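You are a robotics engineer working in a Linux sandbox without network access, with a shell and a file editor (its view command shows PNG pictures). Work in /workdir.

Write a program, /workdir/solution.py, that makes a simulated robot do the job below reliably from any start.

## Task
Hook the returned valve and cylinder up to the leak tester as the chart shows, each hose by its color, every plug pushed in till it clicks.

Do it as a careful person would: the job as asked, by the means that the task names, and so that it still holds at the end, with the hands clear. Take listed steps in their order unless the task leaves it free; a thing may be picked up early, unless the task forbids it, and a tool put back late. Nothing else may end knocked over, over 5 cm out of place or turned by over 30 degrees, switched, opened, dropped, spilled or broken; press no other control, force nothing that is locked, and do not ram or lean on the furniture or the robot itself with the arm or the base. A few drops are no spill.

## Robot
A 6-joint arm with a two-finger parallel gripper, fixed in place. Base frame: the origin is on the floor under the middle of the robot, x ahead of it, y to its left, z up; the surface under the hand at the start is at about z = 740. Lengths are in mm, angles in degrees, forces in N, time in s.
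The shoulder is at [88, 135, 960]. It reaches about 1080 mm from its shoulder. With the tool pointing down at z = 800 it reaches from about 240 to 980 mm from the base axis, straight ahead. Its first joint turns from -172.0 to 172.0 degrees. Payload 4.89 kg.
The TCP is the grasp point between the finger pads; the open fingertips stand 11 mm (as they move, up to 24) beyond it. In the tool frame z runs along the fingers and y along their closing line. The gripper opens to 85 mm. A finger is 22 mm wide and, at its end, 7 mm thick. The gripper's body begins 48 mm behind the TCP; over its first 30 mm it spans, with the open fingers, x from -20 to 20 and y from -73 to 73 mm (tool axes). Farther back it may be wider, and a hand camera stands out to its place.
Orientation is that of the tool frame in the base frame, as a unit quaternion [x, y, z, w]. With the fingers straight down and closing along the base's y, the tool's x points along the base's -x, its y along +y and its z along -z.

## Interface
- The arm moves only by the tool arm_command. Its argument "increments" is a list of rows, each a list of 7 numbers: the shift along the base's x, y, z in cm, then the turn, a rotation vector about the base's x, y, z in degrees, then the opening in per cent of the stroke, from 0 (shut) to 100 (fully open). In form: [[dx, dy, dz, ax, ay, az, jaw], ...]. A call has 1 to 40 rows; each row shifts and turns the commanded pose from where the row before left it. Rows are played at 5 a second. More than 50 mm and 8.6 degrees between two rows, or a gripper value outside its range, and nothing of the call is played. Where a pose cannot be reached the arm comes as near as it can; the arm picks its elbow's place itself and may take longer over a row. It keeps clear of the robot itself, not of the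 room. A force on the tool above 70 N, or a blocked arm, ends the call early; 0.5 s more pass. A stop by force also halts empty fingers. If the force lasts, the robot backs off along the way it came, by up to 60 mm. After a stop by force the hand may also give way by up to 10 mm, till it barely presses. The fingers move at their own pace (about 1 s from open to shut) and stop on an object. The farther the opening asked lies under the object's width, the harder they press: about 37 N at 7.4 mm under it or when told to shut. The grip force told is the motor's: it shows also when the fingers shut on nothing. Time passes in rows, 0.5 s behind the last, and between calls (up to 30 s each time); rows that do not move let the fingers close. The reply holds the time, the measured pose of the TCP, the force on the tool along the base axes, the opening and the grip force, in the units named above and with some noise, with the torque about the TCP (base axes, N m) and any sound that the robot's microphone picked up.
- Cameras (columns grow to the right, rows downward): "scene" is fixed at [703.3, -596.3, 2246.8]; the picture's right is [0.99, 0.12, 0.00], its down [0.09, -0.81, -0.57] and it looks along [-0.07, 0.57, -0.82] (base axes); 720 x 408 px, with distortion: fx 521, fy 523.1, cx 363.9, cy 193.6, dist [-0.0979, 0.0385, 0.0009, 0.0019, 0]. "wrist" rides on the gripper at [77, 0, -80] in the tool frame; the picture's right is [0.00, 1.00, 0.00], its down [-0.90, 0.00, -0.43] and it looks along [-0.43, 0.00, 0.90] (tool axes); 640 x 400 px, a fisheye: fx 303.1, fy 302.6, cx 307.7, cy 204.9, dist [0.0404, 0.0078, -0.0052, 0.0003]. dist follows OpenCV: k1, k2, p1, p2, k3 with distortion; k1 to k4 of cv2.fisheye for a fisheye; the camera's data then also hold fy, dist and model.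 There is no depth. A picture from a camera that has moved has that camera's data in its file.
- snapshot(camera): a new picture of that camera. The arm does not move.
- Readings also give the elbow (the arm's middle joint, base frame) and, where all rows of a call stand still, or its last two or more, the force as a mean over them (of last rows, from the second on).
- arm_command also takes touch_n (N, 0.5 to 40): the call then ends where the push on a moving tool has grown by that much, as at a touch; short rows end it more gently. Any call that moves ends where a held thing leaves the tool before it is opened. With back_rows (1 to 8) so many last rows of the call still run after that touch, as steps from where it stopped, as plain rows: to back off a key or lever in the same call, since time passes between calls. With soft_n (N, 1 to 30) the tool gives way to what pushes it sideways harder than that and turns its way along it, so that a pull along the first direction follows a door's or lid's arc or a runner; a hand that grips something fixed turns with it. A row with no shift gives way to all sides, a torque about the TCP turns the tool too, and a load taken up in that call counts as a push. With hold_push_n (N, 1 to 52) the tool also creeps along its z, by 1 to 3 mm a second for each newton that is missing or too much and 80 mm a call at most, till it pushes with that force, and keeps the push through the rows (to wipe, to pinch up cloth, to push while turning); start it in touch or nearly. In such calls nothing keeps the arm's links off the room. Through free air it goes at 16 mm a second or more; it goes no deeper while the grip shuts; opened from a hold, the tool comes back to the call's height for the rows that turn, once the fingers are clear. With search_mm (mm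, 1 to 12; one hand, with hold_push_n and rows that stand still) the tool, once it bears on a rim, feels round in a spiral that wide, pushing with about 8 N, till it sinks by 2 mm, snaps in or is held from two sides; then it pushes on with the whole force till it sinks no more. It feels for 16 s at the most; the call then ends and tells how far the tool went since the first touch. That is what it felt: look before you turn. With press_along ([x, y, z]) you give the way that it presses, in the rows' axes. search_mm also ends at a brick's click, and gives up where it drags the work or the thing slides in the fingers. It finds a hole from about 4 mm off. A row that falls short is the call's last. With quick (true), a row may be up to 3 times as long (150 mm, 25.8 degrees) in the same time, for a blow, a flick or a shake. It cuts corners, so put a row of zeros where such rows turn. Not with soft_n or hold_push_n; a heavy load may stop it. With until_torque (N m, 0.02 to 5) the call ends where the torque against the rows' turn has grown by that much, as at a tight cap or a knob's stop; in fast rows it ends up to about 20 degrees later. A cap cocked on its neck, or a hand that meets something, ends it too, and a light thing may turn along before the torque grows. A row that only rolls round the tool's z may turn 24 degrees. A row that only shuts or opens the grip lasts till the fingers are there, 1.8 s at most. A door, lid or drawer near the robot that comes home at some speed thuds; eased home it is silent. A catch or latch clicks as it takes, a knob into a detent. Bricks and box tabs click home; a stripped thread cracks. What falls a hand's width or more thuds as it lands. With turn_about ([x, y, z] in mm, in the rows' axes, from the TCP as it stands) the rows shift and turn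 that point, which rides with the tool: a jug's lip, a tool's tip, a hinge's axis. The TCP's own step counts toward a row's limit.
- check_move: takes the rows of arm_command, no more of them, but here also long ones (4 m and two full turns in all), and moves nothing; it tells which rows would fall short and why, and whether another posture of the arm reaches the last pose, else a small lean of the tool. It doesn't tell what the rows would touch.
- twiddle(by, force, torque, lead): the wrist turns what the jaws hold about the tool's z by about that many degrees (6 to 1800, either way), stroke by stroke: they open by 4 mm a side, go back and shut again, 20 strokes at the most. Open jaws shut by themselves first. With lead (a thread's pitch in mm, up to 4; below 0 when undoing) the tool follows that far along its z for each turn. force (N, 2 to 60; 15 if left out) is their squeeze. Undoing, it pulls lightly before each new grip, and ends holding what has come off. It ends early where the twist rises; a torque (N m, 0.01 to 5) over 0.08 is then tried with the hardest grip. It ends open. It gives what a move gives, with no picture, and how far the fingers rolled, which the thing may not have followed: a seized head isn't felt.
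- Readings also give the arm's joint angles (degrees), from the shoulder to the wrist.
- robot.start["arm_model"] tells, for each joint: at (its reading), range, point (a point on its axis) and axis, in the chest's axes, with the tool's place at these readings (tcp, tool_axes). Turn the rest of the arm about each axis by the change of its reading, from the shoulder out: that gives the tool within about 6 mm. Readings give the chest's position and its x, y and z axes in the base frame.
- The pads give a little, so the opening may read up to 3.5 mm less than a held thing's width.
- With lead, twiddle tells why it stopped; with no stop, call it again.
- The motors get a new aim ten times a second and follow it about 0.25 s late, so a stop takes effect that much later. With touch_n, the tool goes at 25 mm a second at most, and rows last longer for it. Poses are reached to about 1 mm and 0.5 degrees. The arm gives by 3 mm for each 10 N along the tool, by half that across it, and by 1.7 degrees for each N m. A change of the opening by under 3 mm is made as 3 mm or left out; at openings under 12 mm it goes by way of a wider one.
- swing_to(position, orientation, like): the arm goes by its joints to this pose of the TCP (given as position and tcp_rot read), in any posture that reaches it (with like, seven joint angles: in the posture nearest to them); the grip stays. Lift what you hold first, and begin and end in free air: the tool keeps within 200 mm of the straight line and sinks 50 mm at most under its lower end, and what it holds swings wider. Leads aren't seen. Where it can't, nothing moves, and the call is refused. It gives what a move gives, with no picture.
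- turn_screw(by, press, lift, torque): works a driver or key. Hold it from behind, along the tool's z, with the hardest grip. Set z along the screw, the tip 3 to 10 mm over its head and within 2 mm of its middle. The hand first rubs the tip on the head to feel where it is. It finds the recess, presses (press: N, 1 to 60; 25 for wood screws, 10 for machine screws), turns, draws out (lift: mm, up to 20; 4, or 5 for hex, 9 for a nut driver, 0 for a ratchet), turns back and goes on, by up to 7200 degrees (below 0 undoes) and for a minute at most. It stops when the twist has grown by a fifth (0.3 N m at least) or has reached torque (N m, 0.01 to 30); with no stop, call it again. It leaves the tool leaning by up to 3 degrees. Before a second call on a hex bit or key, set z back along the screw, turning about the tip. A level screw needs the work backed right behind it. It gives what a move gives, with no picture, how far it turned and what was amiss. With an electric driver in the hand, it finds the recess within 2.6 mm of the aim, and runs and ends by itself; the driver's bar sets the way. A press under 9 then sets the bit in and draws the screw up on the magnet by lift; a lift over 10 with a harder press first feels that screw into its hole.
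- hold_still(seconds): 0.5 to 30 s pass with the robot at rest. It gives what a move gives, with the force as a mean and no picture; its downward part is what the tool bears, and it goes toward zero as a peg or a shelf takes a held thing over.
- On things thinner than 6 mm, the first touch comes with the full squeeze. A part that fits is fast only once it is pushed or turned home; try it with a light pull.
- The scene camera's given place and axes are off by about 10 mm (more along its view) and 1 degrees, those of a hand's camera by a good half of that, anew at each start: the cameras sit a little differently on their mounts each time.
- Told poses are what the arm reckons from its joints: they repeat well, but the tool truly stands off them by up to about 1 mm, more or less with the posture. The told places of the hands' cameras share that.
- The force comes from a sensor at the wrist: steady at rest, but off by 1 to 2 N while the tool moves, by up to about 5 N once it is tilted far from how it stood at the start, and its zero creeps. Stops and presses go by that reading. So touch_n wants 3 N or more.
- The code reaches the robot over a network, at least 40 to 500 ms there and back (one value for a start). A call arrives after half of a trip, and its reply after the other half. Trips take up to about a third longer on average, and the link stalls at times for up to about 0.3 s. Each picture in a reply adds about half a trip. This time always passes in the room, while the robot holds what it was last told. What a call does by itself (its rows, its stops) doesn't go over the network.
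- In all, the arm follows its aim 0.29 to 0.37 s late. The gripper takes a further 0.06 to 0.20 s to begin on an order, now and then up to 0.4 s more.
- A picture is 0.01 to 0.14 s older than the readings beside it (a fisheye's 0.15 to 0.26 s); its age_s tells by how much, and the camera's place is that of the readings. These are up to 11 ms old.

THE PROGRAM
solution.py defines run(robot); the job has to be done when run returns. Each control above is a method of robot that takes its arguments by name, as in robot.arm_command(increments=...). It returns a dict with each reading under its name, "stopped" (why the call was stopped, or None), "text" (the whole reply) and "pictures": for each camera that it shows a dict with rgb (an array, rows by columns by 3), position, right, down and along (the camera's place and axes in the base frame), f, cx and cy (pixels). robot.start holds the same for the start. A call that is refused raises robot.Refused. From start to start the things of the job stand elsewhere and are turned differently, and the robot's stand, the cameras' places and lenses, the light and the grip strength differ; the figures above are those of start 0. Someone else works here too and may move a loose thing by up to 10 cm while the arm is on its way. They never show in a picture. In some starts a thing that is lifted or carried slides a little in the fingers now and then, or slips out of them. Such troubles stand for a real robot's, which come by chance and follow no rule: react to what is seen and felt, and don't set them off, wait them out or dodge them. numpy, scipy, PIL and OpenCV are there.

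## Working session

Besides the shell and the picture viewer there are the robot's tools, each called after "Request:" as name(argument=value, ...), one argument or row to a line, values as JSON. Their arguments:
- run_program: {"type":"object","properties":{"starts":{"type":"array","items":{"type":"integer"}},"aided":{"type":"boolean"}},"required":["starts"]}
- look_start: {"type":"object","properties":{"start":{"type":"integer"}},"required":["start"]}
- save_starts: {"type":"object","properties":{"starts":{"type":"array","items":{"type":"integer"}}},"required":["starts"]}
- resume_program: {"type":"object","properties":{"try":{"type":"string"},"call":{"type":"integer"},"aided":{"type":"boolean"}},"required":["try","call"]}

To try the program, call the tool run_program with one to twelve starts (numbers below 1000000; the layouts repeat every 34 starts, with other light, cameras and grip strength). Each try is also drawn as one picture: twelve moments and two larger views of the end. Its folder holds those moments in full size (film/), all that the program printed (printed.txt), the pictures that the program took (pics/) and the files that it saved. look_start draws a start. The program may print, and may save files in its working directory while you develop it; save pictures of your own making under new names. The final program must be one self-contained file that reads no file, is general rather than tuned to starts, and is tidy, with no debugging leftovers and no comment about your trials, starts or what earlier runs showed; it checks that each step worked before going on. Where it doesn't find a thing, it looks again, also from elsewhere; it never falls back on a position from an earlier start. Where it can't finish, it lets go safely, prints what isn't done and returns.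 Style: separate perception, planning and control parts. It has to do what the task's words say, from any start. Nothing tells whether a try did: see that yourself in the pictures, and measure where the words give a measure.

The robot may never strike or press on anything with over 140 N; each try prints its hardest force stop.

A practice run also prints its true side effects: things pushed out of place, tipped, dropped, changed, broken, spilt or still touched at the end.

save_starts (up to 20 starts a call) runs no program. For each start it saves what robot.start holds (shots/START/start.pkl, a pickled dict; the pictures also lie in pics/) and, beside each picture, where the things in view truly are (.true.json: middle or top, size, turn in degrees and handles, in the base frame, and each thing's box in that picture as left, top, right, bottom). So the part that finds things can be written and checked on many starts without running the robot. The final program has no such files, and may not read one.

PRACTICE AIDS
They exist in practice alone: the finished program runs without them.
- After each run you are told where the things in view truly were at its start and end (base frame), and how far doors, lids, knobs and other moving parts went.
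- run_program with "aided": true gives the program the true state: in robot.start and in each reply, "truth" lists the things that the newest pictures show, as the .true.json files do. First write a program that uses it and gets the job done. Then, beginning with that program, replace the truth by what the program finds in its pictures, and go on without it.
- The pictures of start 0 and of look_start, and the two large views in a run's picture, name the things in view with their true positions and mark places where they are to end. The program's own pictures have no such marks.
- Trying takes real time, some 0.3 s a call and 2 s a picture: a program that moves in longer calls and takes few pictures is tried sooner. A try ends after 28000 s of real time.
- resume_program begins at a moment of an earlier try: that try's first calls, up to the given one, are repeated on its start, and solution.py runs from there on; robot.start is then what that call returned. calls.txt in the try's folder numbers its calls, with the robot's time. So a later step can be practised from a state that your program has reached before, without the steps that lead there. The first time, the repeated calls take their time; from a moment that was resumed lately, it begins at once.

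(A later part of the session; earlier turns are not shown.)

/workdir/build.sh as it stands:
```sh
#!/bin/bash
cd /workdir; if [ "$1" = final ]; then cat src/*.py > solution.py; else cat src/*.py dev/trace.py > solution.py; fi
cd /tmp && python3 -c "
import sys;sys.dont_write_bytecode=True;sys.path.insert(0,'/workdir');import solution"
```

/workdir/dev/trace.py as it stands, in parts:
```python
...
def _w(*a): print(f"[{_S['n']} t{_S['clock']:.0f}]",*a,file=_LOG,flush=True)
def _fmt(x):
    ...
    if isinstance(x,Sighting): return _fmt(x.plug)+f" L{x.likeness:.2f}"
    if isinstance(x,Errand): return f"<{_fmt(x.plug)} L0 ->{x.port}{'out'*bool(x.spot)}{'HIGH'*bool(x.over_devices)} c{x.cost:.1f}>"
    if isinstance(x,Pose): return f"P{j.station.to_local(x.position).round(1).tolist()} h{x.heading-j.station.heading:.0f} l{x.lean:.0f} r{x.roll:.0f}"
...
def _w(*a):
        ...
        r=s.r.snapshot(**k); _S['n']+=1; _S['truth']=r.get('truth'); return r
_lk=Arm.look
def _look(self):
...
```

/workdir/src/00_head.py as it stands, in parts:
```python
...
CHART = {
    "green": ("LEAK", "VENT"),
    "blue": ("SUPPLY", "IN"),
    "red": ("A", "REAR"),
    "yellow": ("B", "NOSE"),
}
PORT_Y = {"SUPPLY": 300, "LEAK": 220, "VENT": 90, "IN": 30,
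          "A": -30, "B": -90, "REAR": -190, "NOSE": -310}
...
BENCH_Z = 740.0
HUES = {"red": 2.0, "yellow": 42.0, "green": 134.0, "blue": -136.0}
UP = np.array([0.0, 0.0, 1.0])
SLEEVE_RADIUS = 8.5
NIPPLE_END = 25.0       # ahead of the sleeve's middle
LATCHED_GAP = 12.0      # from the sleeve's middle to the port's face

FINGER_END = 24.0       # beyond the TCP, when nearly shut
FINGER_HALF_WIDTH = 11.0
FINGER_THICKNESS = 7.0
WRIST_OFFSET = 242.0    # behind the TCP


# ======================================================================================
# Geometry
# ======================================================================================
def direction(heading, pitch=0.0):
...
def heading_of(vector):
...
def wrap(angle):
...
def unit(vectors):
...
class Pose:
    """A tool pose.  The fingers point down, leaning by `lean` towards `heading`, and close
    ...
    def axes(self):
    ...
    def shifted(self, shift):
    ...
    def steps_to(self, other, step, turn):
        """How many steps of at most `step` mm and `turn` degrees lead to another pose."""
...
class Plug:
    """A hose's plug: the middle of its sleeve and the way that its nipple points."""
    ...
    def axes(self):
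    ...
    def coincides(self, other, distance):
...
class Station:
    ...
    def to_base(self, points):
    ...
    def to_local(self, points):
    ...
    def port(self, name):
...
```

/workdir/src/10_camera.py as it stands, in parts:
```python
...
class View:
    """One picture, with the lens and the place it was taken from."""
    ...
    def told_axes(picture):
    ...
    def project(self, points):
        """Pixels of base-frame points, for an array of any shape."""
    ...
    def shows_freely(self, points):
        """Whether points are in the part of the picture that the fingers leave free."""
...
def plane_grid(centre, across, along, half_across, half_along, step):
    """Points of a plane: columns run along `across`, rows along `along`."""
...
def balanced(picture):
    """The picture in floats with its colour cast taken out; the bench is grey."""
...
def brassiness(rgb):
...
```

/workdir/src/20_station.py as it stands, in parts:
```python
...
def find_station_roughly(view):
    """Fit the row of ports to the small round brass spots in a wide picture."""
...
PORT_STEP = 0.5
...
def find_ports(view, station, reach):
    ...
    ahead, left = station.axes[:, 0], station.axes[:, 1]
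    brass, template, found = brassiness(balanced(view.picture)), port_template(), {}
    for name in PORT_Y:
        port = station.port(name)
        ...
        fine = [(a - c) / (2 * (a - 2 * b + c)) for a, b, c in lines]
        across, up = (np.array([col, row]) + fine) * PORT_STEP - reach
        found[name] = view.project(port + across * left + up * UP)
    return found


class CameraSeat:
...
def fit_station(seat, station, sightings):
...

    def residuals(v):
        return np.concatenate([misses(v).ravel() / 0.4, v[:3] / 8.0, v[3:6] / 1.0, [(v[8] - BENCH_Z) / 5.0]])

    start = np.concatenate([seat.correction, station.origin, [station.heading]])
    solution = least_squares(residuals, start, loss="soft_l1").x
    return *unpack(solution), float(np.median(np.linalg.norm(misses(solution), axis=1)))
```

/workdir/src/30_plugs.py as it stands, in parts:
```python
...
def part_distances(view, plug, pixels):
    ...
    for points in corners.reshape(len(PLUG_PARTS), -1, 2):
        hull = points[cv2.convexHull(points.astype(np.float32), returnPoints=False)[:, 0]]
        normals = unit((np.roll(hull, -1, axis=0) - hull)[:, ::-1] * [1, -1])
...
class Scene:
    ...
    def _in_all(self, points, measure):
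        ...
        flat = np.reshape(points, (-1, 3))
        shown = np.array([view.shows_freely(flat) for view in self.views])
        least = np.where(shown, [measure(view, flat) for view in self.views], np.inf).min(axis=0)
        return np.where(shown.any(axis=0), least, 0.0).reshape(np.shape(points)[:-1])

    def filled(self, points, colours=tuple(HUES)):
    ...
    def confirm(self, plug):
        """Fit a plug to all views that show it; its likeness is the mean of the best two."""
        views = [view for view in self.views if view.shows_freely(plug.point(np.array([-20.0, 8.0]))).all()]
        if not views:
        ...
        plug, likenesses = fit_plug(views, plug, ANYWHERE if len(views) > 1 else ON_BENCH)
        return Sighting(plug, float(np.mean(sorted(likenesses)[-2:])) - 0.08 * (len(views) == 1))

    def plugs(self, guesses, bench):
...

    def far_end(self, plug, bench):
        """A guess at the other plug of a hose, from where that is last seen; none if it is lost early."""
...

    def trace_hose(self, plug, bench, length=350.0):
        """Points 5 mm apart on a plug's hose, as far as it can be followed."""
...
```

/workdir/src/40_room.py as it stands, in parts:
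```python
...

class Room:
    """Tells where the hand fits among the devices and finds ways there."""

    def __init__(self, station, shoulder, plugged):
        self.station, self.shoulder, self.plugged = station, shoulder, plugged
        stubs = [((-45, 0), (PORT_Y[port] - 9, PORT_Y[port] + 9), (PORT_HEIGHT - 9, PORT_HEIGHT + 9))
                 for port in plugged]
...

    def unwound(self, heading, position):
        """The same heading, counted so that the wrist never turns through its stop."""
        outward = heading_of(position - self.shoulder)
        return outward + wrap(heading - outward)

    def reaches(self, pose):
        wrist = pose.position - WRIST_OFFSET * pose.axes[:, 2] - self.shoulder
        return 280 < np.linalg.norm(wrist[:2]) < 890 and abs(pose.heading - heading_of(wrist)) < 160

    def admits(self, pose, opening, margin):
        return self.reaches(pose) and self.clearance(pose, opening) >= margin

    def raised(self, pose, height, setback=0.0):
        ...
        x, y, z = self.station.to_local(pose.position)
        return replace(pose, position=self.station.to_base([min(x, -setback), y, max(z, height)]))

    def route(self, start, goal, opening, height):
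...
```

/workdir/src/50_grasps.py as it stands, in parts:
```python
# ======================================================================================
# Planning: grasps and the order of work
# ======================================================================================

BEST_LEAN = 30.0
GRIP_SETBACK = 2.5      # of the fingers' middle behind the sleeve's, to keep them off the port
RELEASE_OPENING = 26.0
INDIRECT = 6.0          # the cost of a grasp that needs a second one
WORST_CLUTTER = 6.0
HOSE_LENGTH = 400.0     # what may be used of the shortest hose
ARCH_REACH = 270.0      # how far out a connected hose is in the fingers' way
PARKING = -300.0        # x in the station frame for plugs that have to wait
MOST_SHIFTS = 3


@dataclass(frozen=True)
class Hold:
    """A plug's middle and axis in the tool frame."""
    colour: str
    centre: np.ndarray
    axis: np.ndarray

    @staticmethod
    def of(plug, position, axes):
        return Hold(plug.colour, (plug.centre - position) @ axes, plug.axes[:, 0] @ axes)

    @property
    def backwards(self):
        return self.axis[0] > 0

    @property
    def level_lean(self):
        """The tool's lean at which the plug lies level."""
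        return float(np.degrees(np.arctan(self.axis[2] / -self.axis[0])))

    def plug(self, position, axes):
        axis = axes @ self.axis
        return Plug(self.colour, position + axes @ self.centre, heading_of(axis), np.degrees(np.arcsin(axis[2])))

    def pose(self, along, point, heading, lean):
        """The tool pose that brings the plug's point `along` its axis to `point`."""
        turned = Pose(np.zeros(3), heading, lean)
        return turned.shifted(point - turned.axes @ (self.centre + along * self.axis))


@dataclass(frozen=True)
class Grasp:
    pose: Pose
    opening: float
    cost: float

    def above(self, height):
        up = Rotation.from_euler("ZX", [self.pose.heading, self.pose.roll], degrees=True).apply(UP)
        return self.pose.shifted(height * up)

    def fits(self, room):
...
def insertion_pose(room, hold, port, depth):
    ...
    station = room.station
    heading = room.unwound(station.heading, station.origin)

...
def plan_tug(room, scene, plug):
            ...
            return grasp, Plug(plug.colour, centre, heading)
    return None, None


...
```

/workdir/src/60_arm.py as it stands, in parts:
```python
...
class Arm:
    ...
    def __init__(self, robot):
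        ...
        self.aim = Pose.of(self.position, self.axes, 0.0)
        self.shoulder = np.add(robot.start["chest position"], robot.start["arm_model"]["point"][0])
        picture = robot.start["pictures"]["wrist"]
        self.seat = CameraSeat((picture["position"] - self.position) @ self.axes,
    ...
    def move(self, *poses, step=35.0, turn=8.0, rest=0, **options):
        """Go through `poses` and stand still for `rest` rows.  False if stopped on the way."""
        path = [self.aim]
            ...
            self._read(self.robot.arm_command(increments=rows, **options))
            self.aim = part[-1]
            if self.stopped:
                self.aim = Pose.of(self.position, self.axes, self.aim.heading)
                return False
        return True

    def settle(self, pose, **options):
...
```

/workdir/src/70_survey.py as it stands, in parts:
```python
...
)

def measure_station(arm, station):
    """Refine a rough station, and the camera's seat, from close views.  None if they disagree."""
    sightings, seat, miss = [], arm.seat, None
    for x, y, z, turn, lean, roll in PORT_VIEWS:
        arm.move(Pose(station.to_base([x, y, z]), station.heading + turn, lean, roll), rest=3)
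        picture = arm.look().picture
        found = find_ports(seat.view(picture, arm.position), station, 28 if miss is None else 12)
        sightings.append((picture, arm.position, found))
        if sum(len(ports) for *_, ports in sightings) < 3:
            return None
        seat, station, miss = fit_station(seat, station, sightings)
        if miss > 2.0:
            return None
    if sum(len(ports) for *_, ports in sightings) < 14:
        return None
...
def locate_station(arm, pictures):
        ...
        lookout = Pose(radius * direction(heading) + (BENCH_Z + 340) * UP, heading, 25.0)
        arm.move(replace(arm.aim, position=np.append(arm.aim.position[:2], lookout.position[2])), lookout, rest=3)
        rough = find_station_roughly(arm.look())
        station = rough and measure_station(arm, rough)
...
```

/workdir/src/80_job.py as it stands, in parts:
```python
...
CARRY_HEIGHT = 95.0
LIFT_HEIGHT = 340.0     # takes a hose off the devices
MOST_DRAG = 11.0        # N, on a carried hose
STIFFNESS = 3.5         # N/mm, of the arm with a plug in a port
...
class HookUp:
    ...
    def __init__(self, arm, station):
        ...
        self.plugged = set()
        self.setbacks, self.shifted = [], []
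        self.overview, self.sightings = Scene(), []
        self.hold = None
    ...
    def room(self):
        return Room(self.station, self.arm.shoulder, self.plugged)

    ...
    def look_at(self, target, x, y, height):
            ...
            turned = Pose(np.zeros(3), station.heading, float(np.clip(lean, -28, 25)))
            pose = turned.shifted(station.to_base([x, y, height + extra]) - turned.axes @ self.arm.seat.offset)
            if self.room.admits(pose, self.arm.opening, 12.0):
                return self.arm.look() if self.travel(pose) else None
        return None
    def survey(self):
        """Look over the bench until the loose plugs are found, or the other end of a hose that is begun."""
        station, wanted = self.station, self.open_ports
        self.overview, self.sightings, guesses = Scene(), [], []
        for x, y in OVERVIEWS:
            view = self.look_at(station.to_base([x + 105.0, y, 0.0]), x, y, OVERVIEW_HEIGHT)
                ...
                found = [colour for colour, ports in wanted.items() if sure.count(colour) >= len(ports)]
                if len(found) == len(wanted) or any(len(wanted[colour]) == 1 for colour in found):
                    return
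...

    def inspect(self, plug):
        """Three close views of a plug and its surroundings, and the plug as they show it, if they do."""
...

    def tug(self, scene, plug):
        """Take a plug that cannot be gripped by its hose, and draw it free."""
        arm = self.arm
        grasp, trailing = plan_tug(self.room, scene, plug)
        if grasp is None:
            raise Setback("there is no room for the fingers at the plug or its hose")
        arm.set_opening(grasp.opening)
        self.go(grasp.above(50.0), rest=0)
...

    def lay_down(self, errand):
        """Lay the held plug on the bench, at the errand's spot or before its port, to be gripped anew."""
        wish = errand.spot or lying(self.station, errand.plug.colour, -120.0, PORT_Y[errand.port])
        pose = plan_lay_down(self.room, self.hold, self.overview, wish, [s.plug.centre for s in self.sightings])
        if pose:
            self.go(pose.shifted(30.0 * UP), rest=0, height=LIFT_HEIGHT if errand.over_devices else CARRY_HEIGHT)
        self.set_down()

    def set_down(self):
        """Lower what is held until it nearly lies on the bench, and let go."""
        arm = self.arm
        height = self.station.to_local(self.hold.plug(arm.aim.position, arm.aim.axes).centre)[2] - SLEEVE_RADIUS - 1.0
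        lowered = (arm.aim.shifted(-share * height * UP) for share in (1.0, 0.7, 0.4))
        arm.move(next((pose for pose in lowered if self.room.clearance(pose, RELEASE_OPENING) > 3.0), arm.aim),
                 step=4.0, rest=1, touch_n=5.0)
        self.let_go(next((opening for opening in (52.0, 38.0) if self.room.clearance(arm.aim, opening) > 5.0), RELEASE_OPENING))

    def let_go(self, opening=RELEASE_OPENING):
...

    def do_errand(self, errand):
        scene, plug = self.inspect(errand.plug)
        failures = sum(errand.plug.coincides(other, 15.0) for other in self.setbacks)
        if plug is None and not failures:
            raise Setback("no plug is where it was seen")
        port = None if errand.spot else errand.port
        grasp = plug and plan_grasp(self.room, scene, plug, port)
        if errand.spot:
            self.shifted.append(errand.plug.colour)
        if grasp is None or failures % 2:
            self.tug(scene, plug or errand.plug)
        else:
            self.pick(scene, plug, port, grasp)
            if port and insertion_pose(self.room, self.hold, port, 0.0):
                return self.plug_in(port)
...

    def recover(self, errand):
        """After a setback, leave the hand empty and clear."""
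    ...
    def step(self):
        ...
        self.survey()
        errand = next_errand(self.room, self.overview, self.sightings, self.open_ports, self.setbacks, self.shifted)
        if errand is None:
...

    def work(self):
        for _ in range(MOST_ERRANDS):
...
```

View /workdir/v/a.png

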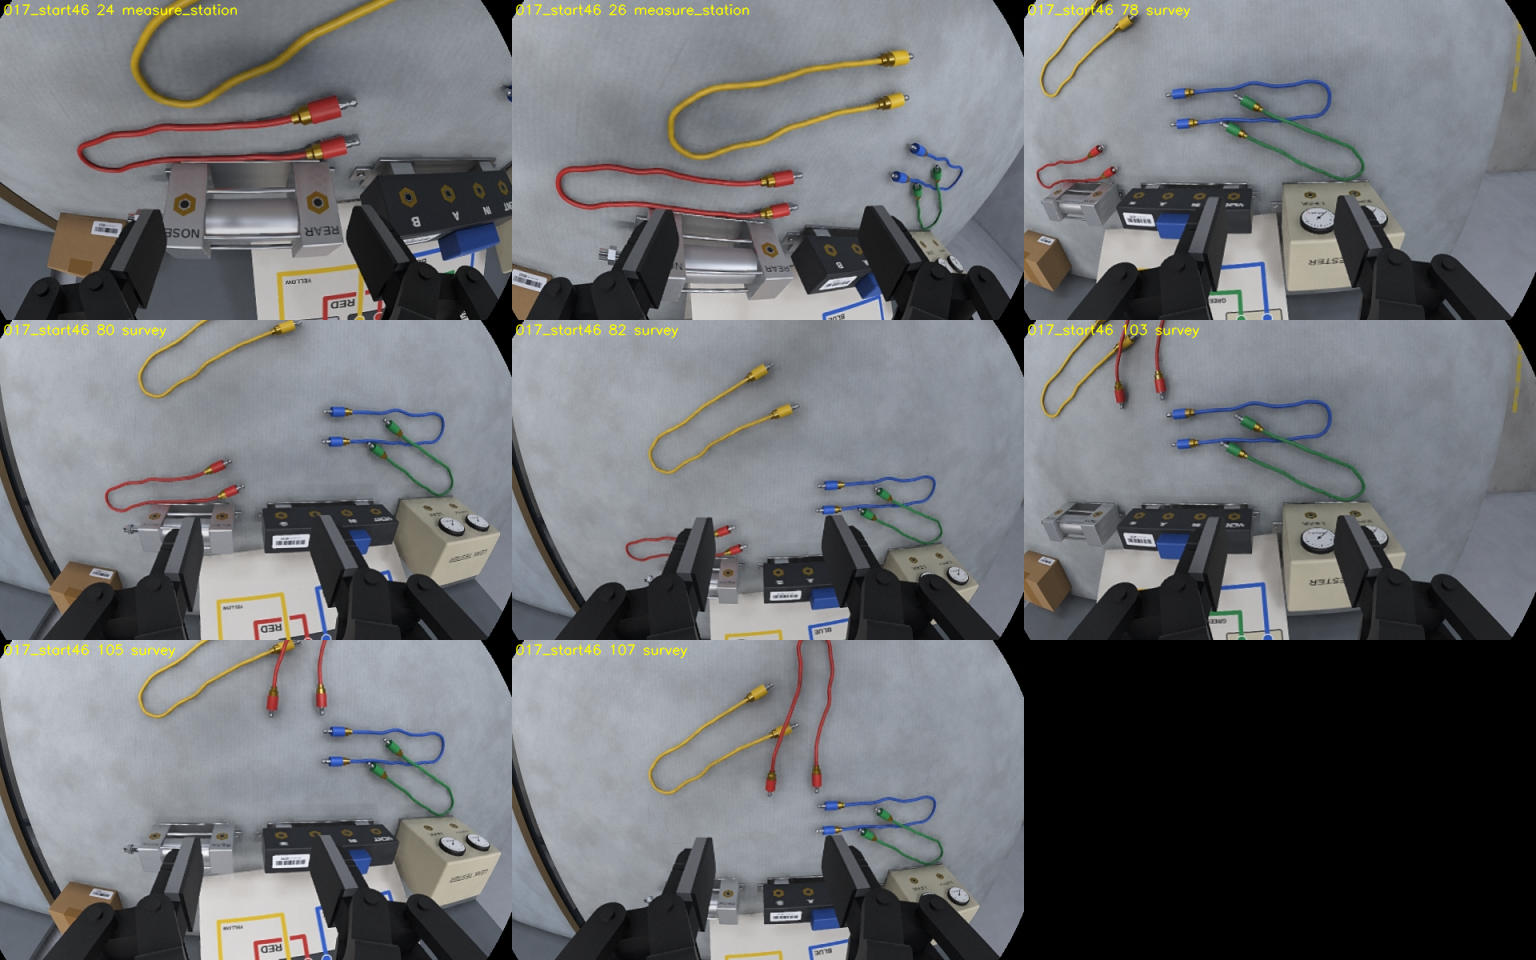

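```bash
cd /workdir && grep -h " station " runs/01[3-7]*/log.txt | cut -c1-110; cat > /tmp/u.py <<'E'
exec(open('/workdir/tools/load.py').read())
R=pickle.load(open('/tmp/ys.pkl','rb'))
out=[]
for a,b,p,L,e,vs in R:
    V=[]
    for pic,pos,ax,fr in vs:
        v=View(pic,pos,ax);v.finger_row=fr;V.append(v)
    sc=Scene(V);pl=Plug(*p)
    pts=pl.centre+np.array(list(product((16,20,24,28),(-5,0,5),(-3,))))@pl.axes.T
    f=sc.filled(pts,['yellow']).mean()
    pts2=pl.centre+np.array(list(product((16,20,24,28),(-6,-3,0,3,6),(-5,0))))@pl.axes.T
    f2=sc.filled(pts2,['yellow']).mean()
    out.append((e<6,round(L,2),round(f,2),round(f2,2)))
print([o[1:] for o in sorted(out) if not o[0]])
print([o[1:] for o in sorted(out) if o[0] and (o[2]>0.08 or o[1]<.75)])
E
python3 /tmp/u.py | sed 's/np.float64//g; s/np.float32//g'
```

```text
[22 t38] station [745.6 463.2 740.5] 44.98 [ 4.3  6.2  3.   0.1  0.1 -0.3]
[22 t40] station [781.  357.5 740.2] 45.0 [ 4.6  0.9  6.2 -0.5 -0.2 -0.1]
[22 t39] station [ 754.6 -200.1  740.7] -0.02 [ 2.9 -1.8 -2.3 -0.4  0.2 -0.1]
[26 t48] station [745.5 392.9 739.5] 44.98 [-3.   1.3  4.9  0.   0.3 -0.2]
[22 t43] station [249.6 754.7 739.4] 90.03 [ 4.9 -1.  -0.   0.3  0.1 -0.1]
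[22 t36] station [746.1 462.5 740.2] 44.95 [-0.3 -1.1 -5.8 -0.   0.  -0. ]
[22 t38] station [745.6 463.2 740.6] 44.98 [ 4.2  6.3  2.9  0.   0.1 -0.3]
[22 t40] station [781.  357.5 740.3] 45.0 [ 4.6  1.   6.2 -0.5 -0.2 -0.1]
[30 t57] station [745.4 393.  739.3] 45.01 [-3.   1.   5.  -0.   0.3 -0.3]
[22 t38] station [745.6 463.3 740.6] 44.98 [ 4.3  6.2  3.   0.   0.1 -0.3]
[22 t40] station [781.  357.5 740.2] 45.0 [ 4.6  0.8  6.3 -0.5 -0.2 -0.1]
[26 t48] station [745.5 392.7 739.2] 44.97 [-3.2  0.9  5.  -0.   0.3 -0.2]
[22 t38] station [745.6 463.3 740.6] 44.98 [ 4.3  6.3  2.9  0.1  0.1 -0.3]
[22 t39] station [ 754.7 -200.   740.6] -0.01 [ 3.1 -1.8 -2.2 -0.4  0.2 -0.1]
[22 t43] station [249.5 754.7 739.4] 90.05 [ 5.  -1.1  0.   0.3  0.2 -0.1]
[22 t37] station [746.1 462.6 740.2] 44.95 [-0.3 -1.2 -5.7 -0.1  0.  -0. ]
[22 t42] station [710.7 427.6 740.5] 44.97 [-2.   0.1 -0.3 -0.1  0.2  0.6]
[26 t45] station [675.4 534.4 740.5] 45.02 [-5.6  4.2 10.6  0.   0.3  0.7]
[22 t33] station [710.3 427.6 739.3] 44.99 [ 0.4 -0.6 -6.  -0.2  0.3  0.5]
[22 t35] station [710.1 499.  740.1] 45.03 [ 2.8  0.7  6.9  0.   0.1 -0.1]
[22 t34] station [709.2 499.3 739.8] 45.03 [-2.2  5.  -5.  -0.2 -0.1 -0. ]
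[22 t33] station [ 754.5 -100.4  741.3] -0.04 [-2.  -6.6  1.6 -0.2  1.1 -0.5]
[22 t34] station [816.6 392.3 740.4] 44.97 [ 4.4 -1.3  3.3 -0.2 -0.  -0.1]
[68 t120] station None None [0. 0. 0. 0. 0. 0.]
[(0.51, (0.0), (0.0)), (0.52, (0.0), (0.0)), (0.53, (0.0), (0.0)), (0.53, (0.01), (0.01)), (0.54, (0.06), (0.04)), (0.54, (0.11), (0.14)), (0.55, (0.23), (0.22)), (0.56, (0.0), (0.0)), (0.56, (0.0), (0.02)), (0.56, (0.31), (0.28)), (0.57, (0.25), (0.25)), (0.58, (0.03), (0.03)), (0.59, (0.0), (0.0)), (0.59, (0.04), (0.04)), (0.6, (0.14), (0.13)), (0.6, (0.16), (0.13)), (0.62, (0.0), (0.0)), (0.62, (0.0), (0.0)), (0.62, (0.02), (0.06)), (0.63, (0.35), (0.4)), (0.64, (0.08), (0.11)), (0.64, (0.09), (0.13)), (0.65, (0.1), (0.15)), (0.65, (0.15), (0.22)), (0.66, (0.01), (0.03)), (0.67, (0.26), (0.24)), (0.7, (0.15), (0.19)), (0.7, (0.16), (0.19)), (0.7, (0.22), (0.25)), (0.71, (0.18), (0.18)), (0.71, (0.29), (0.3)), (0.71, (0.35), (0.33)), (0.72, (0.32), (0.34))]
[(0.67, (0.01), (0.01)), (0.7, (0.0), (0.0)), (0.71, (0.23), (0.2)), (0.72, (0.0), (0.0)), (0.72, (0.0), (0.0)), (0.72, (0.0), (0.0)), (0.72, (0.0), (0.0)), (0.73, (0.0), (0.0)), (0.74, (0.0), (0.0)), (0.77, (0.41), (0.37)), (0.78, (0.09), (0.09)), (0.78, (0.09), (0.12)), (0.79, (0.09), (0.09)), (0.79, (0.1), (0.09)), (0.8, (0.09), (0.08)), (0.8, (0.09), (0.08)), (0.8, (0.09), (0.09)), (0.8, (0.09), (0.09)), (0.8, (0.1), (0.09)), (0.81, (0.09), (0.08)), (0.82, (0.09), (0.08)), (0.84, (0.22), (0.18)), (0.85, (0.22), (0.18)), (0.85, (0.31), (0.27)), (0.91, (0.18), (0.15))]
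```

```bash
cd /workdir && cp -r src /tmp/src_017 && python3 - <<'E'
import re
def sub(path, old, new):
    s=open(path).read()
    assert s.count(old)==1,(path,old[:60],s.count(old))
    open(path,'w').write(s.replace(old,new))

# ---- station
sub('src/20_station.py','''    brass, template, found = brassiness(balanced(view.picture)), port_template(), {}
''','''    brass, template, offsets = brassiness(balanced(view.picture)), port_template(), {}
''')
sub('src/20_station.py','''        across, up = (np.array([col, row]) + fine) * PORT_STEP - reach
        found[name] = view.project(port + across * left + up * UP)
    return found
''','''        offsets[name] = (np.array([col, row]) + fine) * PORT_STEP - reach
    agreeing = max(([name for name in offsets if np.linalg.norm(offsets[name] - offset) < 8.0]
                    for offset in offsets.values()), key=len, default=[])
    return {name: view.project(station.port(name) + offsets[name] @ [left, UP]) for name in agreeing}
''')
sub('src/20_station.py','''    def residuals(v):
        return np.concatenate([misses(v).ravel() / 0.4, v[:3] / 8.0, v[3:6] / 1.0, [(v[8] - BENCH_Z) / 5.0]])

    start = np.concatenate([seat.correction, station.origin, [station.heading]])
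    solution = least_squares(residuals, start, loss="soft_l1").x
''','''    def residuals(v):
        errors = misses(v).ravel() / 0.4
        tempered = errors / (1.0 + errors ** 2 / 4) ** 0.25
        return np.concatenate([tempered, v[:3] / 6.0, v[3:6] / 0.7, [(v[8] - BENCH_Z) / 3.0]])

    solution = least_squares(residuals, np.concatenate([seat.correction, station.origin, [station.heading]])).x
''')
sub('src/70_survey.py','''    sightings, seat, miss = [], arm.seat, None
    for x, y, z, turn, lean, roll in PORT_VIEWS:
        arm.move(Pose(station.to_base([x, y, z]), station.heading + turn, lean, roll), rest=3)
        picture = arm.look().picture
        found = find_ports(seat.view(picture, arm.position), station, 28 if miss is None else 12)
        sightings.append((picture, arm.position, found))
        if sum(len(ports) for *_, ports in sightings) < 3:
            return None
        seat, station, miss = fit_station(seat, station, sightings)
        if miss > 2.0:
            return None
''','''    sightings, seat, station = [], arm.seat, rough
    for x, y, z, turn, lean, roll in PORT_VIEWS:
        pose = Pose(station.to_base([x, y, z]), station.heading + turn, lean, roll)
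        arm.move(arm.reach.nearest(pose), rest=3)
        picture = arm.look().picture
        found = find_ports(seat.view(picture, arm.position), station, 14 if sightings else 28)
        sightings.append((picture, arm.position, found))
        if sum(len(ports) for *_, ports in sightings) < 3:
            return None
        seat, station, miss = fit_station(seat, station, sightings)
        if miss > 2.0 or np.linalg.norm(station.origin - rough.origin) > 40.0 or abs(station.heading - rough.heading) > 5.0:
            return None
''')
sub('src/70_survey.py','def measure_station(arm, station):','def measure_station(arm, rough):')
sub('src/70_survey.py','''        arm.move(replace(arm.aim, position=np.append(arm.aim.position[:2], lookout.position[2])), lookout, rest=3)
''','''        raised = replace(arm.aim, position=np.append(arm.aim.position[:2], lookout.position[2]))
        arm.move(arm.reach.nearest(raised), lookout, rest=3)
''')

# ---- reach
sub('src/00_head.py','WRIST_OFFSET = 242.0    # behind the TCP\n','''WRIST_OFFSET = 242.0    # behind the TCP
WRIST_ASIDE = 133.0     # from the plane of upper arm and forearm
WRIST_LINK = 100.0      # from the forearm's end
MOST_STRETCH = 798.0    # of upper arm and forearm
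''')
sub('src/40_room.py','''class Room:
    """Tells where the hand fits among the devices and finds ways there."""

    def __init__(self, station, shoulder, plugged):
        self.station, self.shoulder, self.plugged = station, shoulder, plugged
''','''@dataclass(frozen=True)
class Reach:
    """The poses that the arm can take without changing its posture."""
    shoulder: np.ndarray

    def _wrist(self, pose):
        return pose.position - WRIST_OFFSET * pose.axes[:, 2] - self.shoulder

    def _excess(self, pose):
        """By how much a pose is too far out or, below zero, too near."""
        wrist, along = self._wrist(pose), pose.axes[:, 2]
        radius = np.linalg.norm(wrist[:2])
        if radius < 280.0:
            return radius - 280.0
        outward = direction(heading_of(wrist) - np.degrees(np.arcsin(WRIST_ASIDE / radius)))
        forearm_end = [wrist @ outward, wrist[2]] - WRIST_LINK * unit(np.array([-along[2], along @ outward]))
        return max(np.linalg.norm(forearm_end) - MOST_STRETCH, 0.0)

    def covers(self, pose):
        return not self._excess(pose) and abs(pose.heading - heading_of(self._wrist(pose))) < 160

    def nearest(self, pose):
        """The pose, shifted on its level until it is neither too far nor too near."""
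        for _ in range(40):
            excess = self._excess(pose)
            if not excess:
                break
            pose = pose.shifted(-np.sign(excess) * 8.0 * direction(heading_of(self._wrist(pose))))
        return pose

    def unwound(self, heading, position):
        """The same heading, counted so that the wrist never turns through its stop."""
        outward = heading_of(position - self.shoulder)
        return outward + wrap(heading - outward)


class Room:
    """Tells where the hand fits among the devices and finds ways there."""

    def __init__(self, station, reach, plugged):
        self.station, self.reach, self.plugged = station, reach, plugged
''')
sub('src/40_room.py','''    def unwound(self, heading, position):
        """The same heading, counted so that the wrist never turns through its stop."""
        outward = heading_of(position - self.shoulder)
        return outward + wrap(heading - outward)

    def reaches(self, pose):
        wrist = pose.position - WRIST_OFFSET * pose.axes[:, 2] - self.shoulder
        return 280 < np.linalg.norm(wrist[:2]) < 890 and abs(pose.heading - heading_of(wrist)) < 160

    def admits(self, pose, opening, margin):
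        return self.reaches(pose) and''','''    def admits(self, pose, opening, margin):
        return self.reach.covers(pose) and''')
sub('src/40_room.py','''        return replace(pose, position=self.station.to_base([min(x, -setback), y, max(z, height)]))
''','''        return self.reach.nearest(replace(pose, position=self.station.to_base([min(x, -setback), y, max(z, height)])))
''')
s=open('src/50_grasps.py').read().replace('room.unwound(','room.reach.unwound(');open('src/50_grasps.py','w').write(s)
sub('src/60_arm.py','''        self.shoulder = np.add(robot.start["chest position"], robot.start["arm_model"]["point"][0])
''','''        self.reach = Reach(np.add(robot.start["chest position"], robot.start["arm_model"]["point"][0]))
''')
sub('src/60_arm.py','''            self.aim = part[-1]
            if self.stopped:
                self.aim = Pose.of(self.position, self.axes, self.aim.heading)
                return False
        return True
''','''            reached = Pose.of(self.position, self.axes, part[0].heading)
            reached = replace(reached, heading=self.reach.unwound(reached.heading, reached.position))
            if self.stopped or reached.steps_to(part[-1], 15.0, 5.0) > 1:
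                self.aim = reached
                return False
            self.aim = part[-1]
        return True
''')
sub('src/80_job.py','self.arm.shoulder','self.arm.reach')
E
grep -n "Pose.of" src/*.py; python3 - <<'E'
import pickle,glob,numpy as np
for d in sorted(glob.glob('/workdir/shots/*'),key=lambda s:int(s.split('/')[-1]))[:34]:
    s=pickle.load(open(d+'/start.pkl','rb'));print(d.split('/')[-1],np.round(s['position']).tolist(),np.round(s['tcp_rot'],2).tolist(),np.round(s['joint angles']).tolist(), np.round(s['chest position']).tolist()) if int(d.split('/')[-1])%4==0 else None
E
```

```text
src/60_arm.py:19:        self.aim = Pose.of(self.position, self.axes, 0.0)
src/60_arm.py:50:            reached = Pose.of(self.position, self.axes, part[0].heading)
src/60_arm.py:63:            self.aim = Pose.of(self.position, self.axes, pose.heading)
0 [560.0, 35.0, 1135.0] [-0.0, 1.0, -0.0, 0.0] [-12.0, -1.0, 0.0, 92.0, 91.0, 90.0, -12.0] [-0.0, -0.0, 960.0]
4 [347.0, 451.0, 1063.0] [0.0, 1.0, 0.0, 0.0] [43.0, 4.0, 0.0, 97.0, 102.0, 90.0, 43.0] [0.0, 0.0, 960.0]
8 [534.0, 227.0, 1067.0] [-0.0, 1.0, 0.0, 0.0] [11.0, 3.0, 0.0, 98.0, 101.0, 90.0, 11.0] [-0.0, -0.0, 960.0]
12 [328.0, 472.0, 1055.0] [0.0, 1.0, 0.0, 0.0] [46.0, 6.0, 0.0, 97.0, 103.0, 90.0, 46.0] [-0.0, -0.0, 960.0]
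16 [492.0, 404.0, 1116.0] [0.0, 1.0, 0.0, 0.0] [30.0, 11.0, 0.0, 81.0, 93.0, 90.0, 30.0] [-0.0, 0.0, 960.0]
20 [469.0, 173.0, 1136.0] [0.0, 1.0, 0.0, 0.0] [5.0, -9.0, 0.0, 100.0, 90.0, 90.0, 5.0] [0.0, -0.0, 960.0]
24 [109.0, 565.0, 1144.0] [0.0, 1.0, 0.0, 0.0] [71.0, 8.0, 0.0, 81.0, 89.0, 90.0, 71.0] [0.0, -0.0, 960.0]
28 [513.0, -174.0, 1040.0] [0.0, 1.0, 0.0, 0.0] [-37.0, -2.0, 0.0, 107.0, 105.0, 90.0, -37.0] [0.0, 0.0, 960.0]
32 [511.0, 225.0, 1127.0] [0.0, 1.0, 0.0, 0.0] [11.0, -1.0, 0.0, 93.0, 92.0, 90.0, 11.0] [0.0, 0.0, 960.0]
```

```bash
cd /workdir && cat > /tmp/sub.py <<'E'
def sub(path, old, new):
    path='/workdir/src/'+path if not path.startswith('/') else path
    s=open(path).read()
    assert s.count(old)==1,(path,old[:60],s.count(old))
    open(path,'w').write(s.replace(old,new))
def cut(path, start, end, new):
    path='/workdir/src/'+path if not path.startswith('/') else path
    s=open(path).read()
    assert s.count(start)==1,(path,start,s.count(start))
    i=s.index(start); j=s.index(end,i) if end else len(s)
    open(path,'w').write(s[:i]+new+s[j:])
E
python3 - <<'E'
exec(open('/tmp/sub.py').read())
sub('60_arm.py','''            reached = Pose.of(self.position, self.axes, part[0].heading)
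            reached = replace(reached, heading=self.reach.unwound(reached.heading, reached.position))
''','''            reached = Pose.of(self.position, self.axes, part[len(part) // 2].heading)
''')
sub('60_arm.py','False if stopped on the way."""','False if it does not get there."""')

# ---- plugs
sub('30_plugs.py','''        shown = np.array([view.shows_freely(flat) for view in self.views])
        least = np.where(shown, [measure(view, flat) for view in self.views], np.inf).min(axis=0)
        return np.where(shown.any(axis=0), least, 0.0).reshape(np.shape(points)[:-1])
''','''        least = np.full(len(flat), np.inf)
        for view in self.views:
            least = np.where(view.shows_freely(flat), np.minimum(least, measure(view, flat)), least)
        return np.nan_to_num(least, posinf=0.0).reshape(np.shape(points)[:-1])
''')
sub('30_plugs.py','''        """Fit a plug to all views that show it; its likeness is the mean of the best two."""
''','''        """Fit a plug to all views that show it.  Its likeness is the mean of the best two, and less
        if the hose's colour runs on where the bare nipple should be."""
''')
sub('30_plugs.py','''        return Sighting(plug, float(np.mean(sorted(likenesses)[-2:])) - 0.08 * (len(views) == 1))
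''','''        nipple = plug.centre + np.array(list(product((16, 20, 24, 28), (-5, 0, 5), (-3,)))) @ plug.axes.T
        doubt = 0.08 * (len(views) == 1) + 0.35 * self.filled(nipple, [plug.colour]).mean()
        return Sighting(plug, float(np.mean(sorted(likenesses)[-2:]) - doubt))
''')
cut('30_plugs.py','    def far_end(self','    def trace_hose','''    def far_end(self, plug, bench, back=0.0):
        """A stand-in for the other plug of a hose, `back` before where that is last seen, or None."""
        hose = self.trace_hose(plug, bench, HOSE_LENGTH + 100.0)
        k = max(len(hose) - 8 - int(back / 5), 24)
        if k >= len(hose):
            return None
        heading = heading_of(hose[k] - hose[k - 4])
        return Plug(plug.colour, hose[k] + 30.0 * direction(heading), heading)

''')
sub('00_head.py','''LATCHED_GAP = 12.0      # from the sleeve's middle to the port's face
''','''LATCHED_GAP = 12.0      # from the sleeve's middle to the port's face
HOSE_LENGTH = 400.0     # what may be used of the shortest hose
''')
sub('50_grasps.py','''HOSE_LENGTH = 400.0     # what may be used of the shortest hose
ARCH_REACH = 270.0      # how far out a connected hose is in the fingers' way
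PARKING = -300.0        # x in the station frame for plugs that have to wait
MOST_SHIFTS = 3
''','')
E
sed -n '/^def plan_lay_down/,$p' src/50_grasps.py | head -5; python3 - <<'E'
import glob,json,numpy as np
for d in (0,1,2,3):
    T=json.load(open(f'/workdir/shots/{d}/pics/000_scene.true.json'))['things']
    print([t['name'] for t in T if 'hose' not in t['name']])
E
```

```text
def plan_lay_down(room, hold, scene, wish, avoid):
    """A pose that lays the held plug on a free spot, about as `wish` lies, and away from `avoid`."""
    station, options = room.station, []
    anchors = [station.port(port) for port in CHART[hold.colour] if port in room.plugged]
    others = [colour for colour in HUES if colour != hold.colour]
[]
[]
[]
[]
```

```bash
cd /workdir && python3 - <<'E'
exec(open('/tmp/sub.py').read())
sub('50_grasps.py','# Planning: grasps and the order of work','# Planning: grasps')
cut('50_grasps.py','def plan_lay_down(',None,'''def plan_lay_down(room, hold, scene, wish, avoid):
    """A pose that lays the held plug on a free spot, about as `wish` lies.  If its hose is
    connected at the other end, the plug may also be turned, and keeps away from `avoid`."""
    station, options = room.station, []
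    anchors = [station.port(port) for port in CHART[hold.colour] if port in room.plugged]
    others = [colour for colour in HUES if colour != hold.colour]
    for x, y, turn in product(range(-150, 76, 25), range(-150, 151, 30), (0, 35, -35, 70, -70) if anchors else (0,)):
        spot, heading = wish.centre + station.axes @ [x, y, 0], wish.heading + turn
        if (not -400 < station.to_local(spot)[0] < -85 or abs(wrap(heading - station.heading)) > 120
                or anchors and any(np.linalg.norm(spot - place) < 45.0 for place in avoid)):
            continue
        grid = plane_grid(spot - 10 * direction(heading), direction(heading), direction(heading + 90), 44, 36, 4.0)
        points = grid + np.multiply.outer([-5.0, 10.0, 25.0, 40.0], UP)[:, None, None]
        busy = (scene.filled(points, others) + 0.3 * len(anchors) * scene.filled(points)).max(axis=0).sum()
        options.append((busy / 2 + np.hypot(x, y) / 30 + abs(turn) / 25, heading, tuple(spot)))
    free_length = HOSE_LENGTH - np.linalg.norm(hold.centre)
    for _, heading, spot in sorted(options):
        pose = hold.pose(0.0, np.array(spot), room.reach.unwound(heading + 180 * hold.backwards, spot),
                         np.clip(hold.level_lean, -25, 35))
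        if (room.admits(pose, RELEASE_OPENING, 15.0)
                and all(np.linalg.norm(pose.position - anchor) < free_length for anchor in anchors)):
            return pose
    return None


''')
open('src/55_order.py','w').write('''# ======================================================================================
# Planning: the order of work
# ======================================================================================

# A connected hose arches out over the bench.  So the hoses with the wider spans are first laid
# out beyond those arches, and are connected over them last.  Places are x in the station frame.
ARCH_REACH = -270.0
PARKING = -320.0
STAGING = -120.0
MOST_SHIFTS = 3
PATIENCE = 4            # setbacks in a row after which a hose is left for later


@dataclass(frozen=True)
class Errand:
    """A plug to be taken to a port or, if it has none or cannot go in yet, to a spot on the bench."""
    plug: Plug
    port: str | None
    spot: Plug
    draped: bool = False


class Record:
    """What has been tried."""

    def __init__(self):
        self.failed_plugs = []
        self.setbacks_in_a_row = dict.fromkeys(CHART, 0)
        self.shifts = dict.fromkeys(CHART, 0)

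    def failures(self, plug):
        return sum(plug.coincides(other, 15.0) for other in self.failed_plugs)

    def note_setback(self, plug):
        self.failed_plugs.append(plug)
        self.setbacks_in_a_row[plug.colour] += 1

    def note_success(self, errand):
        self.setbacks_in_a_row[errand.plug.colour] = 0
        self.shifts[errand.plug.colour] += errand.port is None


def span(colour):
    left, right = CHART[colour]
    return PORT_Y[left] - PORT_Y[right]


def arches_over(colour, other):
    """Whether one hose has to pass over a narrower one."""
    (left, right), (other_left, other_right) = ([PORT_Y[port] for port in CHART[c]] for c in (colour, other))
    return span(colour) > span(other) and left > other_right and right < other_left


def work_order(open_ports, record):
    """The unfinished hoses: one that is begun comes first, then the narrower ones."""
    return sorted(open_ports, key=lambda colour: (record.setbacks_in_a_row[colour] // PATIENCE,
                                                  len(open_ports[colour]), span(colour)))


def lying(station, colour, x, y, turn):
    """A plug on the bench, with its place and heading given in the station frame."""
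    return Plug(colour, station.to_base([x, y, SLEEVE_RADIUS + 1.0]), station.heading + turn)


def berth(station, plug, partner):
    """Where to lay out a loose hose: along the row, with its plugs towards the middle.
    Its other plug will land on the side where it lies now."""
    side = np.sign(PORT_Y[CHART[plug.colour][0]])
    x = PARKING if any(arches_over(plug.colour, other) for other in CHART) else STAGING
    if partner is None or side * (partner.centre - plug.centre) @ plug.axes[:, 1] > 0:
        x -= 60.0
    return lying(station, plug.colour, x, 80.0 * side, -90.0 * side)


def resting_place(station, plug):
    """Where to lay the free end of a hose that is begun: near where it lies, but easy to grip."""
    x, y, _ = station.to_local(plug.centre)
    return lying(station, plug.colour, np.clip(x, -350.0, -130.0), y, np.clip(wrap(plug.heading - station.heading), -95, 95))


def choose_port(station, plug, partner):
    """The port for a hose's first plug, such that its two ends need not cross."""
    ports = CHART[plug.colour]
    if partner:
        return ports[int((partner.centre - plug.centre) @ plug.axes[:, 1] > 0)]
    return max(ports, key=lambda port: abs(PORT_Y[port]))


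def strands(station, plug, partner):
    """Whether plugging in would drag the hose's other plug up against the devices."""
    if partner is None:
        return station.to_local(plug.centre)[0] > -160
    own, other = (station.to_local(p.centre)[0] for p in (plug, partner))
    share = np.interp(other - own, [-40, 20], [0.15, 0.5]) + 0.25 * max(partner.axes[:, 0] @ station.axes[:, 0], 0)
    return other + share * (-LATCHED_GAP - own) > -65


def is_draped(station, scene, plug):
    """Whether a plug's hose lies on or between the devices."""
    x, y, z = station.to_local(scene.trace_hose(plug, station.origin[2])).T
    return np.sum((np.abs(y) < 380) & ((x > 10) | (x > -20) & (z > 28))) > 2


def first_errands(station, scene, plugs, may_shift, must_wait):
    """For each plug of a loose hose, what would be done with it."""
    draped = any(is_draped(station, scene, plug) for plug in plugs[:2])
    errands = []
    for plug in plugs:
        partner = next((other for other in plugs if other is not plug), None)
        shift = must_wait or may_shift and (draped or strands(station, plug, partner))
        port = None if shift else choose_port(station, plug, partner)
        errands.append(Errand(plug, port, berth(station, plug, partner), draped))
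    return errands


def errand_of_hose(room, scene, sightings, colour, record, must_wait=False):
    """The best thing to do with a hose, or None if it is not seen."""
    station = room.station
    ports = [port for port in CHART[colour] if port not in room.plugged]
    own = [s for s in sightings if s.plug.colour == colour][:len(ports) + 1]
    plugs, setbacks = [s.plug for s in own], record.setbacks_in_a_row[colour]
    if len(ports) == 2:
        errands = first_errands(station, scene, plugs, record.shifts[colour] < MOST_SHIFTS, must_wait)
    else:
        if not own or setbacks and setbacks % 2 == 0:
            start = latched_plug(station, next(port for port in CHART[colour] if port in room.plugged))
            stand_in = scene.far_end(start, station.origin[2], 35.0 * max(setbacks - 2, 0))
            if stand_in:
                return Errand(stand_in, ports[0], resting_place(station, stand_in))
        errands = [Errand(plug, ports[0], resting_place(station, plug)) for plug in plugs]

    def cost(rank):
        errand = errands[rank]
        grasp = plan_grasp(room, scene, errand.plug, errand.port)
        doubt = 60 * max(0.7 - own[rank].likeness, 0) + 15 * (rank >= len(ports))
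        distance = -station.to_local(errand.plug.centre)[0] * (len(ports) - 1)
        return (grasp.cost if grasp else 3 * INDIRECT) + doubt + distance / 14 + 12 * record.failures(errand.plug)

    return errands[min(range(len(errands)), key=cost)] if errands else None


def is_in_the_way(station, sightings, colour, open_ports, record):
    """Whether a loose hose lies where a narrower one has yet to arch."""
    plugs = [s.plug for s in sightings if s.plug.colour == colour and s.likeness > SURE][:2]
    limit = ARCH_REACH + 45.0 * bool(record.shifts[colour])
    return (len(open_ports[colour]) == 2 and any(arches_over(colour, other) for other in open_ports)
            and record.shifts[colour] < MOST_SHIFTS and record.setbacks_in_a_row[colour] < PATIENCE
            and any(station.to_local(plug.centre)[0] > limit for plug in plugs))


def next_errand(room, scene, sightings, open_ports, record):
    """What to do next, or None."""
    order = work_order(open_ports, record)
    for colour in order:
        if is_in_the_way(room.station, sightings, colour, open_ports, record):
            return errand_of_hose(room, scene, sightings, colour, record, must_wait=True)
    return next(filter(None, (errand_of_hose(room, scene, sightings, colour, record) for colour in order)), None)


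''')
sub('80_job.py','''        self.setbacks, self.shifted = [], []
''','''        self.record = Record()
''')
sub('80_job.py','''LIFT_HEIGHT = 340.0     # takes a hose off the devices
''','''LIFT_HEIGHT = 340.0     # takes a whole hose off the bench, so that it can be laid out afresh
''')
sub('80_job.py','''            pose = turned.shifted(station.to_base([x, y, height + extra]) - turned.axes @ self.arm.seat.offset)
            if self.room''','''            pose = turned.shifted(station.to_base([x, y, height + extra]) - turned.axes @ self.arm.seat.offset)
            pose = self.arm.reach.nearest(pose)
            if self.room''')
cut('80_job.py','''                if len(found) == len(wanted) or''','    def inspect(','''                if len(found) == len(wanted) or first in found and len(wanted[first]) == 1:
                    return

''')
sub('80_job.py','''        station, wanted = self.station, self.open_ports
''','''        station, wanted = self.station, self.open_ports
        first = work_order(wanted, self.record)[0]
''')
sub('80_job.py','''    def tug(self, scene, plug):
        """Take a plug that cannot be gripped by its hose, and draw it free."""
        arm = self.arm
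        grasp, trailing = plan_tug(self.room, scene, plug)
        if grasp is None:
            raise Setback("there is no room for the fingers at the plug or its hose")
''','''    def tug(self, scene, plugs):
        """Take a plug that cannot be gripped by its hose, and draw it free.  `plugs` are guesses at it."""
        arm = self.arm
        plan = next(filter(None, (plan_tug(self.room, scene, plug) for plug in plugs)), None)
        if plan is None:
            raise Setback("there is no room for the fingers at the plug or its hose")
        grasp, trailing = plan
''')
sub('50_grasps.py','    return None, None\n','    return None\n')
cut('80_job.py','    def lay_down(self','    def set_down(','''    def lay_down(self, errand):
        """Lay the held plug on the bench, at the errand's spot or near it.  A loose hose is drawn
        out from under the others, lifted whole and laid out afresh."""
        arm = self.arm
        avoid = [plug.centre for plug in (errand.plug, *self.record.failed_plugs)]
        pose = plan_lay_down(self.room, self.hold, self.overview, errand.spot, avoid)
        if pose:
            over, loose = pose.shifted(30.0 * UP), len(self.open_ports[errand.plug.colour]) == 2
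            if loose and not errand.draped:
                way = (over.position - arm.aim.position) * [1, 1, 0]
                drawn = arm.aim.shifted(unit(way) * min(np.linalg.norm(way), 120.0))
                if self.room.admits(drawn, 17.0, 8.0):
                    self.go(drawn, rest=0, height=0.0)
            self.go(over, rest=0, height=LIFT_HEIGHT if loose else CARRY_HEIGHT)
        self.set_down()

''')
cut('80_job.py','    def do_errand(','    def recover(','''    def do_errand(self, errand):
        scene, plug = self.inspect(errand.plug)
        if plug is None and not self.record.setbacks_in_a_row[errand.plug.colour]:
            raise Setback("no plug is where it was seen")
        grasp = plug and plan_grasp(self.room, scene, plug, errand.port)
        if grasp is None or self.record.failures(errand.plug) % 2:
            self.tug(scene, filter(None, (plug, errand.plug)))
        else:
            self.pick(scene, plug, errand.port, grasp)
            if errand.port and insertion_pose(self.room, self.hold, errand.port, 0.0):
                return self.plug_in(errand.port)
        self.lay_down(errand)

''')
cut('80_job.py','        errand = next_errand(','    def work(','''        errand = next_errand(self.room, self.overview, self.sightings, self.open_ports, self.record)
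        if errand is None:
            return False
        try:
            self.do_errand(errand)
            self.record.note_success(errand)
        except Setback as setback:
            print(f"Setback with the {errand.plug.colour} hose: {setback}.")
            self.record.note_setback(errand.plug)
            self.recover(errand)
        return True

''')
sub('/workdir/dev/trace.py','''L0 ->{x.port}{'out'*bool(x.spot)}{'HIGH'*bool(x.over_devices)} c{x.cost:.1f}>"''','''L0 ->{x.port or 'out'}{'DRAPED'*bool(x.draped)} c0 spot {_fmt(x.spot)}>"''')
sub('/workdir/dev/trace.py','''_lk=Arm.look''','''_mv=Arm.move
def _move(self,*a,**k):
    r=_mv(self,*a,**k)
    if not r and not self.stopped: _w('    call: SHORT short [0]',self.position,self.joints)
    return r
Arm.move=_move
_lk=Arm.look''')
sub('/workdir/tools/brief.py','''m=re.search(r'\\[(\\d+) .*<(\\w)\\w+\\[(.*?), (.*?), (.*?)\\] h(-?\\d+).*->(\\w+) c([\\d.]+)',l);print(f"{m[1]} {m[2]}[{float(m[3]):.0f},{float(m[4]):.0f}]h{m[6]}->{m[7]} c{m[8]}",end='')''','''m=re.search(r'\\[(\\d+) .*?<(\\w)\\w+\\[(.*?), (.*?), (.*?)\\] h(-?\\d+).*->(\\w+) c([\\d.]+)',l);print(f"{m[1]} {m[2]}[{float(m[3]):.0f},{float(m[4]):.0f}]h{m[6]}->{m[7]}",end='')''')
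E
./build.sh && cat > /tmp/u.py <<'E'
exec(open('/workdir/tools/load.py').read())
import time
# replay the station survey of logged runs
for d in sorted(glob.glob('/workdir/runs/017_*')):
    L=pickle.load(open(d+'/log.pkl','rb'));P=[p for p in L['pics'] if p['tag'] in('locate_station','measure_station')]
    for p in P: p['picture']=dict(p['picture']);p['picture']['rgb']=cv2.imdecode(p['picture']['rgb'],1)
    p=P[0];seat=CameraSeat((np.array(p['picture']['position'])-p['tcp'])@p['R'],p['R'].T@View.told_axes(p['picture']))
    st=None;out=[]
    for p in P:
        if p['tag']=='locate_station':
            if st is not None: break
            rough=st=find_station_roughly(seat.view(p['picture'],p['tcp']));S=[];continue
        if st is None: continue
        f=find_ports(seat.view(p['picture'],p['tcp']),st,14 if S else 28);S.append((p['picture'],p['tcp'],f))
        if sum(len(x[2]) for x in S)<3: out.append('few');st=None;continue
        seat,st,miss=fit_station(seat,st,S);out.append(f"{len(f)}:{miss:.1f}/{np.linalg.norm(st.origin-rough.origin):.0f}/{st.heading-rough.heading:.1f}")
    print(d[-7:],' '.join(out),st and (st.origin.round(1),round(st.heading,2)),L['st'] and L['st'][0].round(1))
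E
python3 /tmp/u.py
```

```text
start43 4:0.1/5/-0.5 2:0.0/3/-1.1 5:0.1/2/-0.9 3:0.1/2/-1.0 3:0.2/3/-0.9 5:0.2/3/-0.9 3:0.2/3/-0.9 2:0.2/3/-1.0 5:0.2/3/-1.0 2:0.2/3/-1.0 (array([710.7, 427.6, 740.5]), np.float64(44.97)) [710.7 427.6 740.5]
start46 3:0.1/12/-0.0 (array([665. , 530.6, 741. ]), np.float64(46.15)) [675.4 534.4 740.5]
start49 4:0.1/9/-0.5 2:0.1/6/-0.8 5:0.0/6/-0.7 3:0.1/6/-0.8 2:0.1/6/-0.8 5:0.1/6/-0.7 3:0.1/6/-0.7 2:0.1/6/-0.8 5:0.1/6/-0.7 1:0.1/6/-0.7 (array([710.3, 427.6, 739.3]), np.float64(44.99)) [710.3 427.6 739.3]
start50 5:0.0/10/-0.1 2:0.1/5/0.1 5:0.1/5/0.1 3:0.1/6/0.1 3:0.1/6/0.0 5:0.1/6/0.0 3:0.1/6/0.0 2:0.1/6/0.0 5:0.1/6/0.0 1:0.1/6/0.0 (array([710.1, 499. , 740.1]), np.float64(45.03)) [710.1 499.  740.1]
start52 3:0.0/8/-0.1 2:0.1/10/0.2 5:0.1/10/0.1 3:0.1/10/0.0 3:0.2/10/-0.0 5:0.2/11/-0.0 3:0.2/11/-0.0 2:0.2/11/-0.0 5:0.3/10/0.0 1:0.3/10/0.0 (array([709.1, 499.3, 739.8]), np.float64(45.03)) [709.2 499.3 739.8]
start55 4:0.1/9/0.1 2:0.1/15/0.6 4:0.2/13/0.9 3:0.1/12/1.1 3:0.2/12/1.2 5:0.2/11/1.2 3:0.3/12/1.2 2:0.3/12/1.2 5:0.3/12/1.2 1:0.3/12/1.2 (array([ 754.4, -100.4,  741.2]), np.float64(-0.03)) [ 754.5 -100.4  741.3]
start57 3:0.0/9/-1.7 2:0.0/8/-1.6 4:0.1/9/-1.5 3:0.1/10/-1.6 3:0.1/10/-1.5 5:0.2/10/-1.5 3:0.2/10/-1.5 2:0.2/10/-1.5 5:0.2/10/-1.5 1:0.2/10/-1.6 (array([816.7, 392.3, 740.5]), np.float64(44.96)) [816.6 392.3 740.4]
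start67 few few few few None None
```

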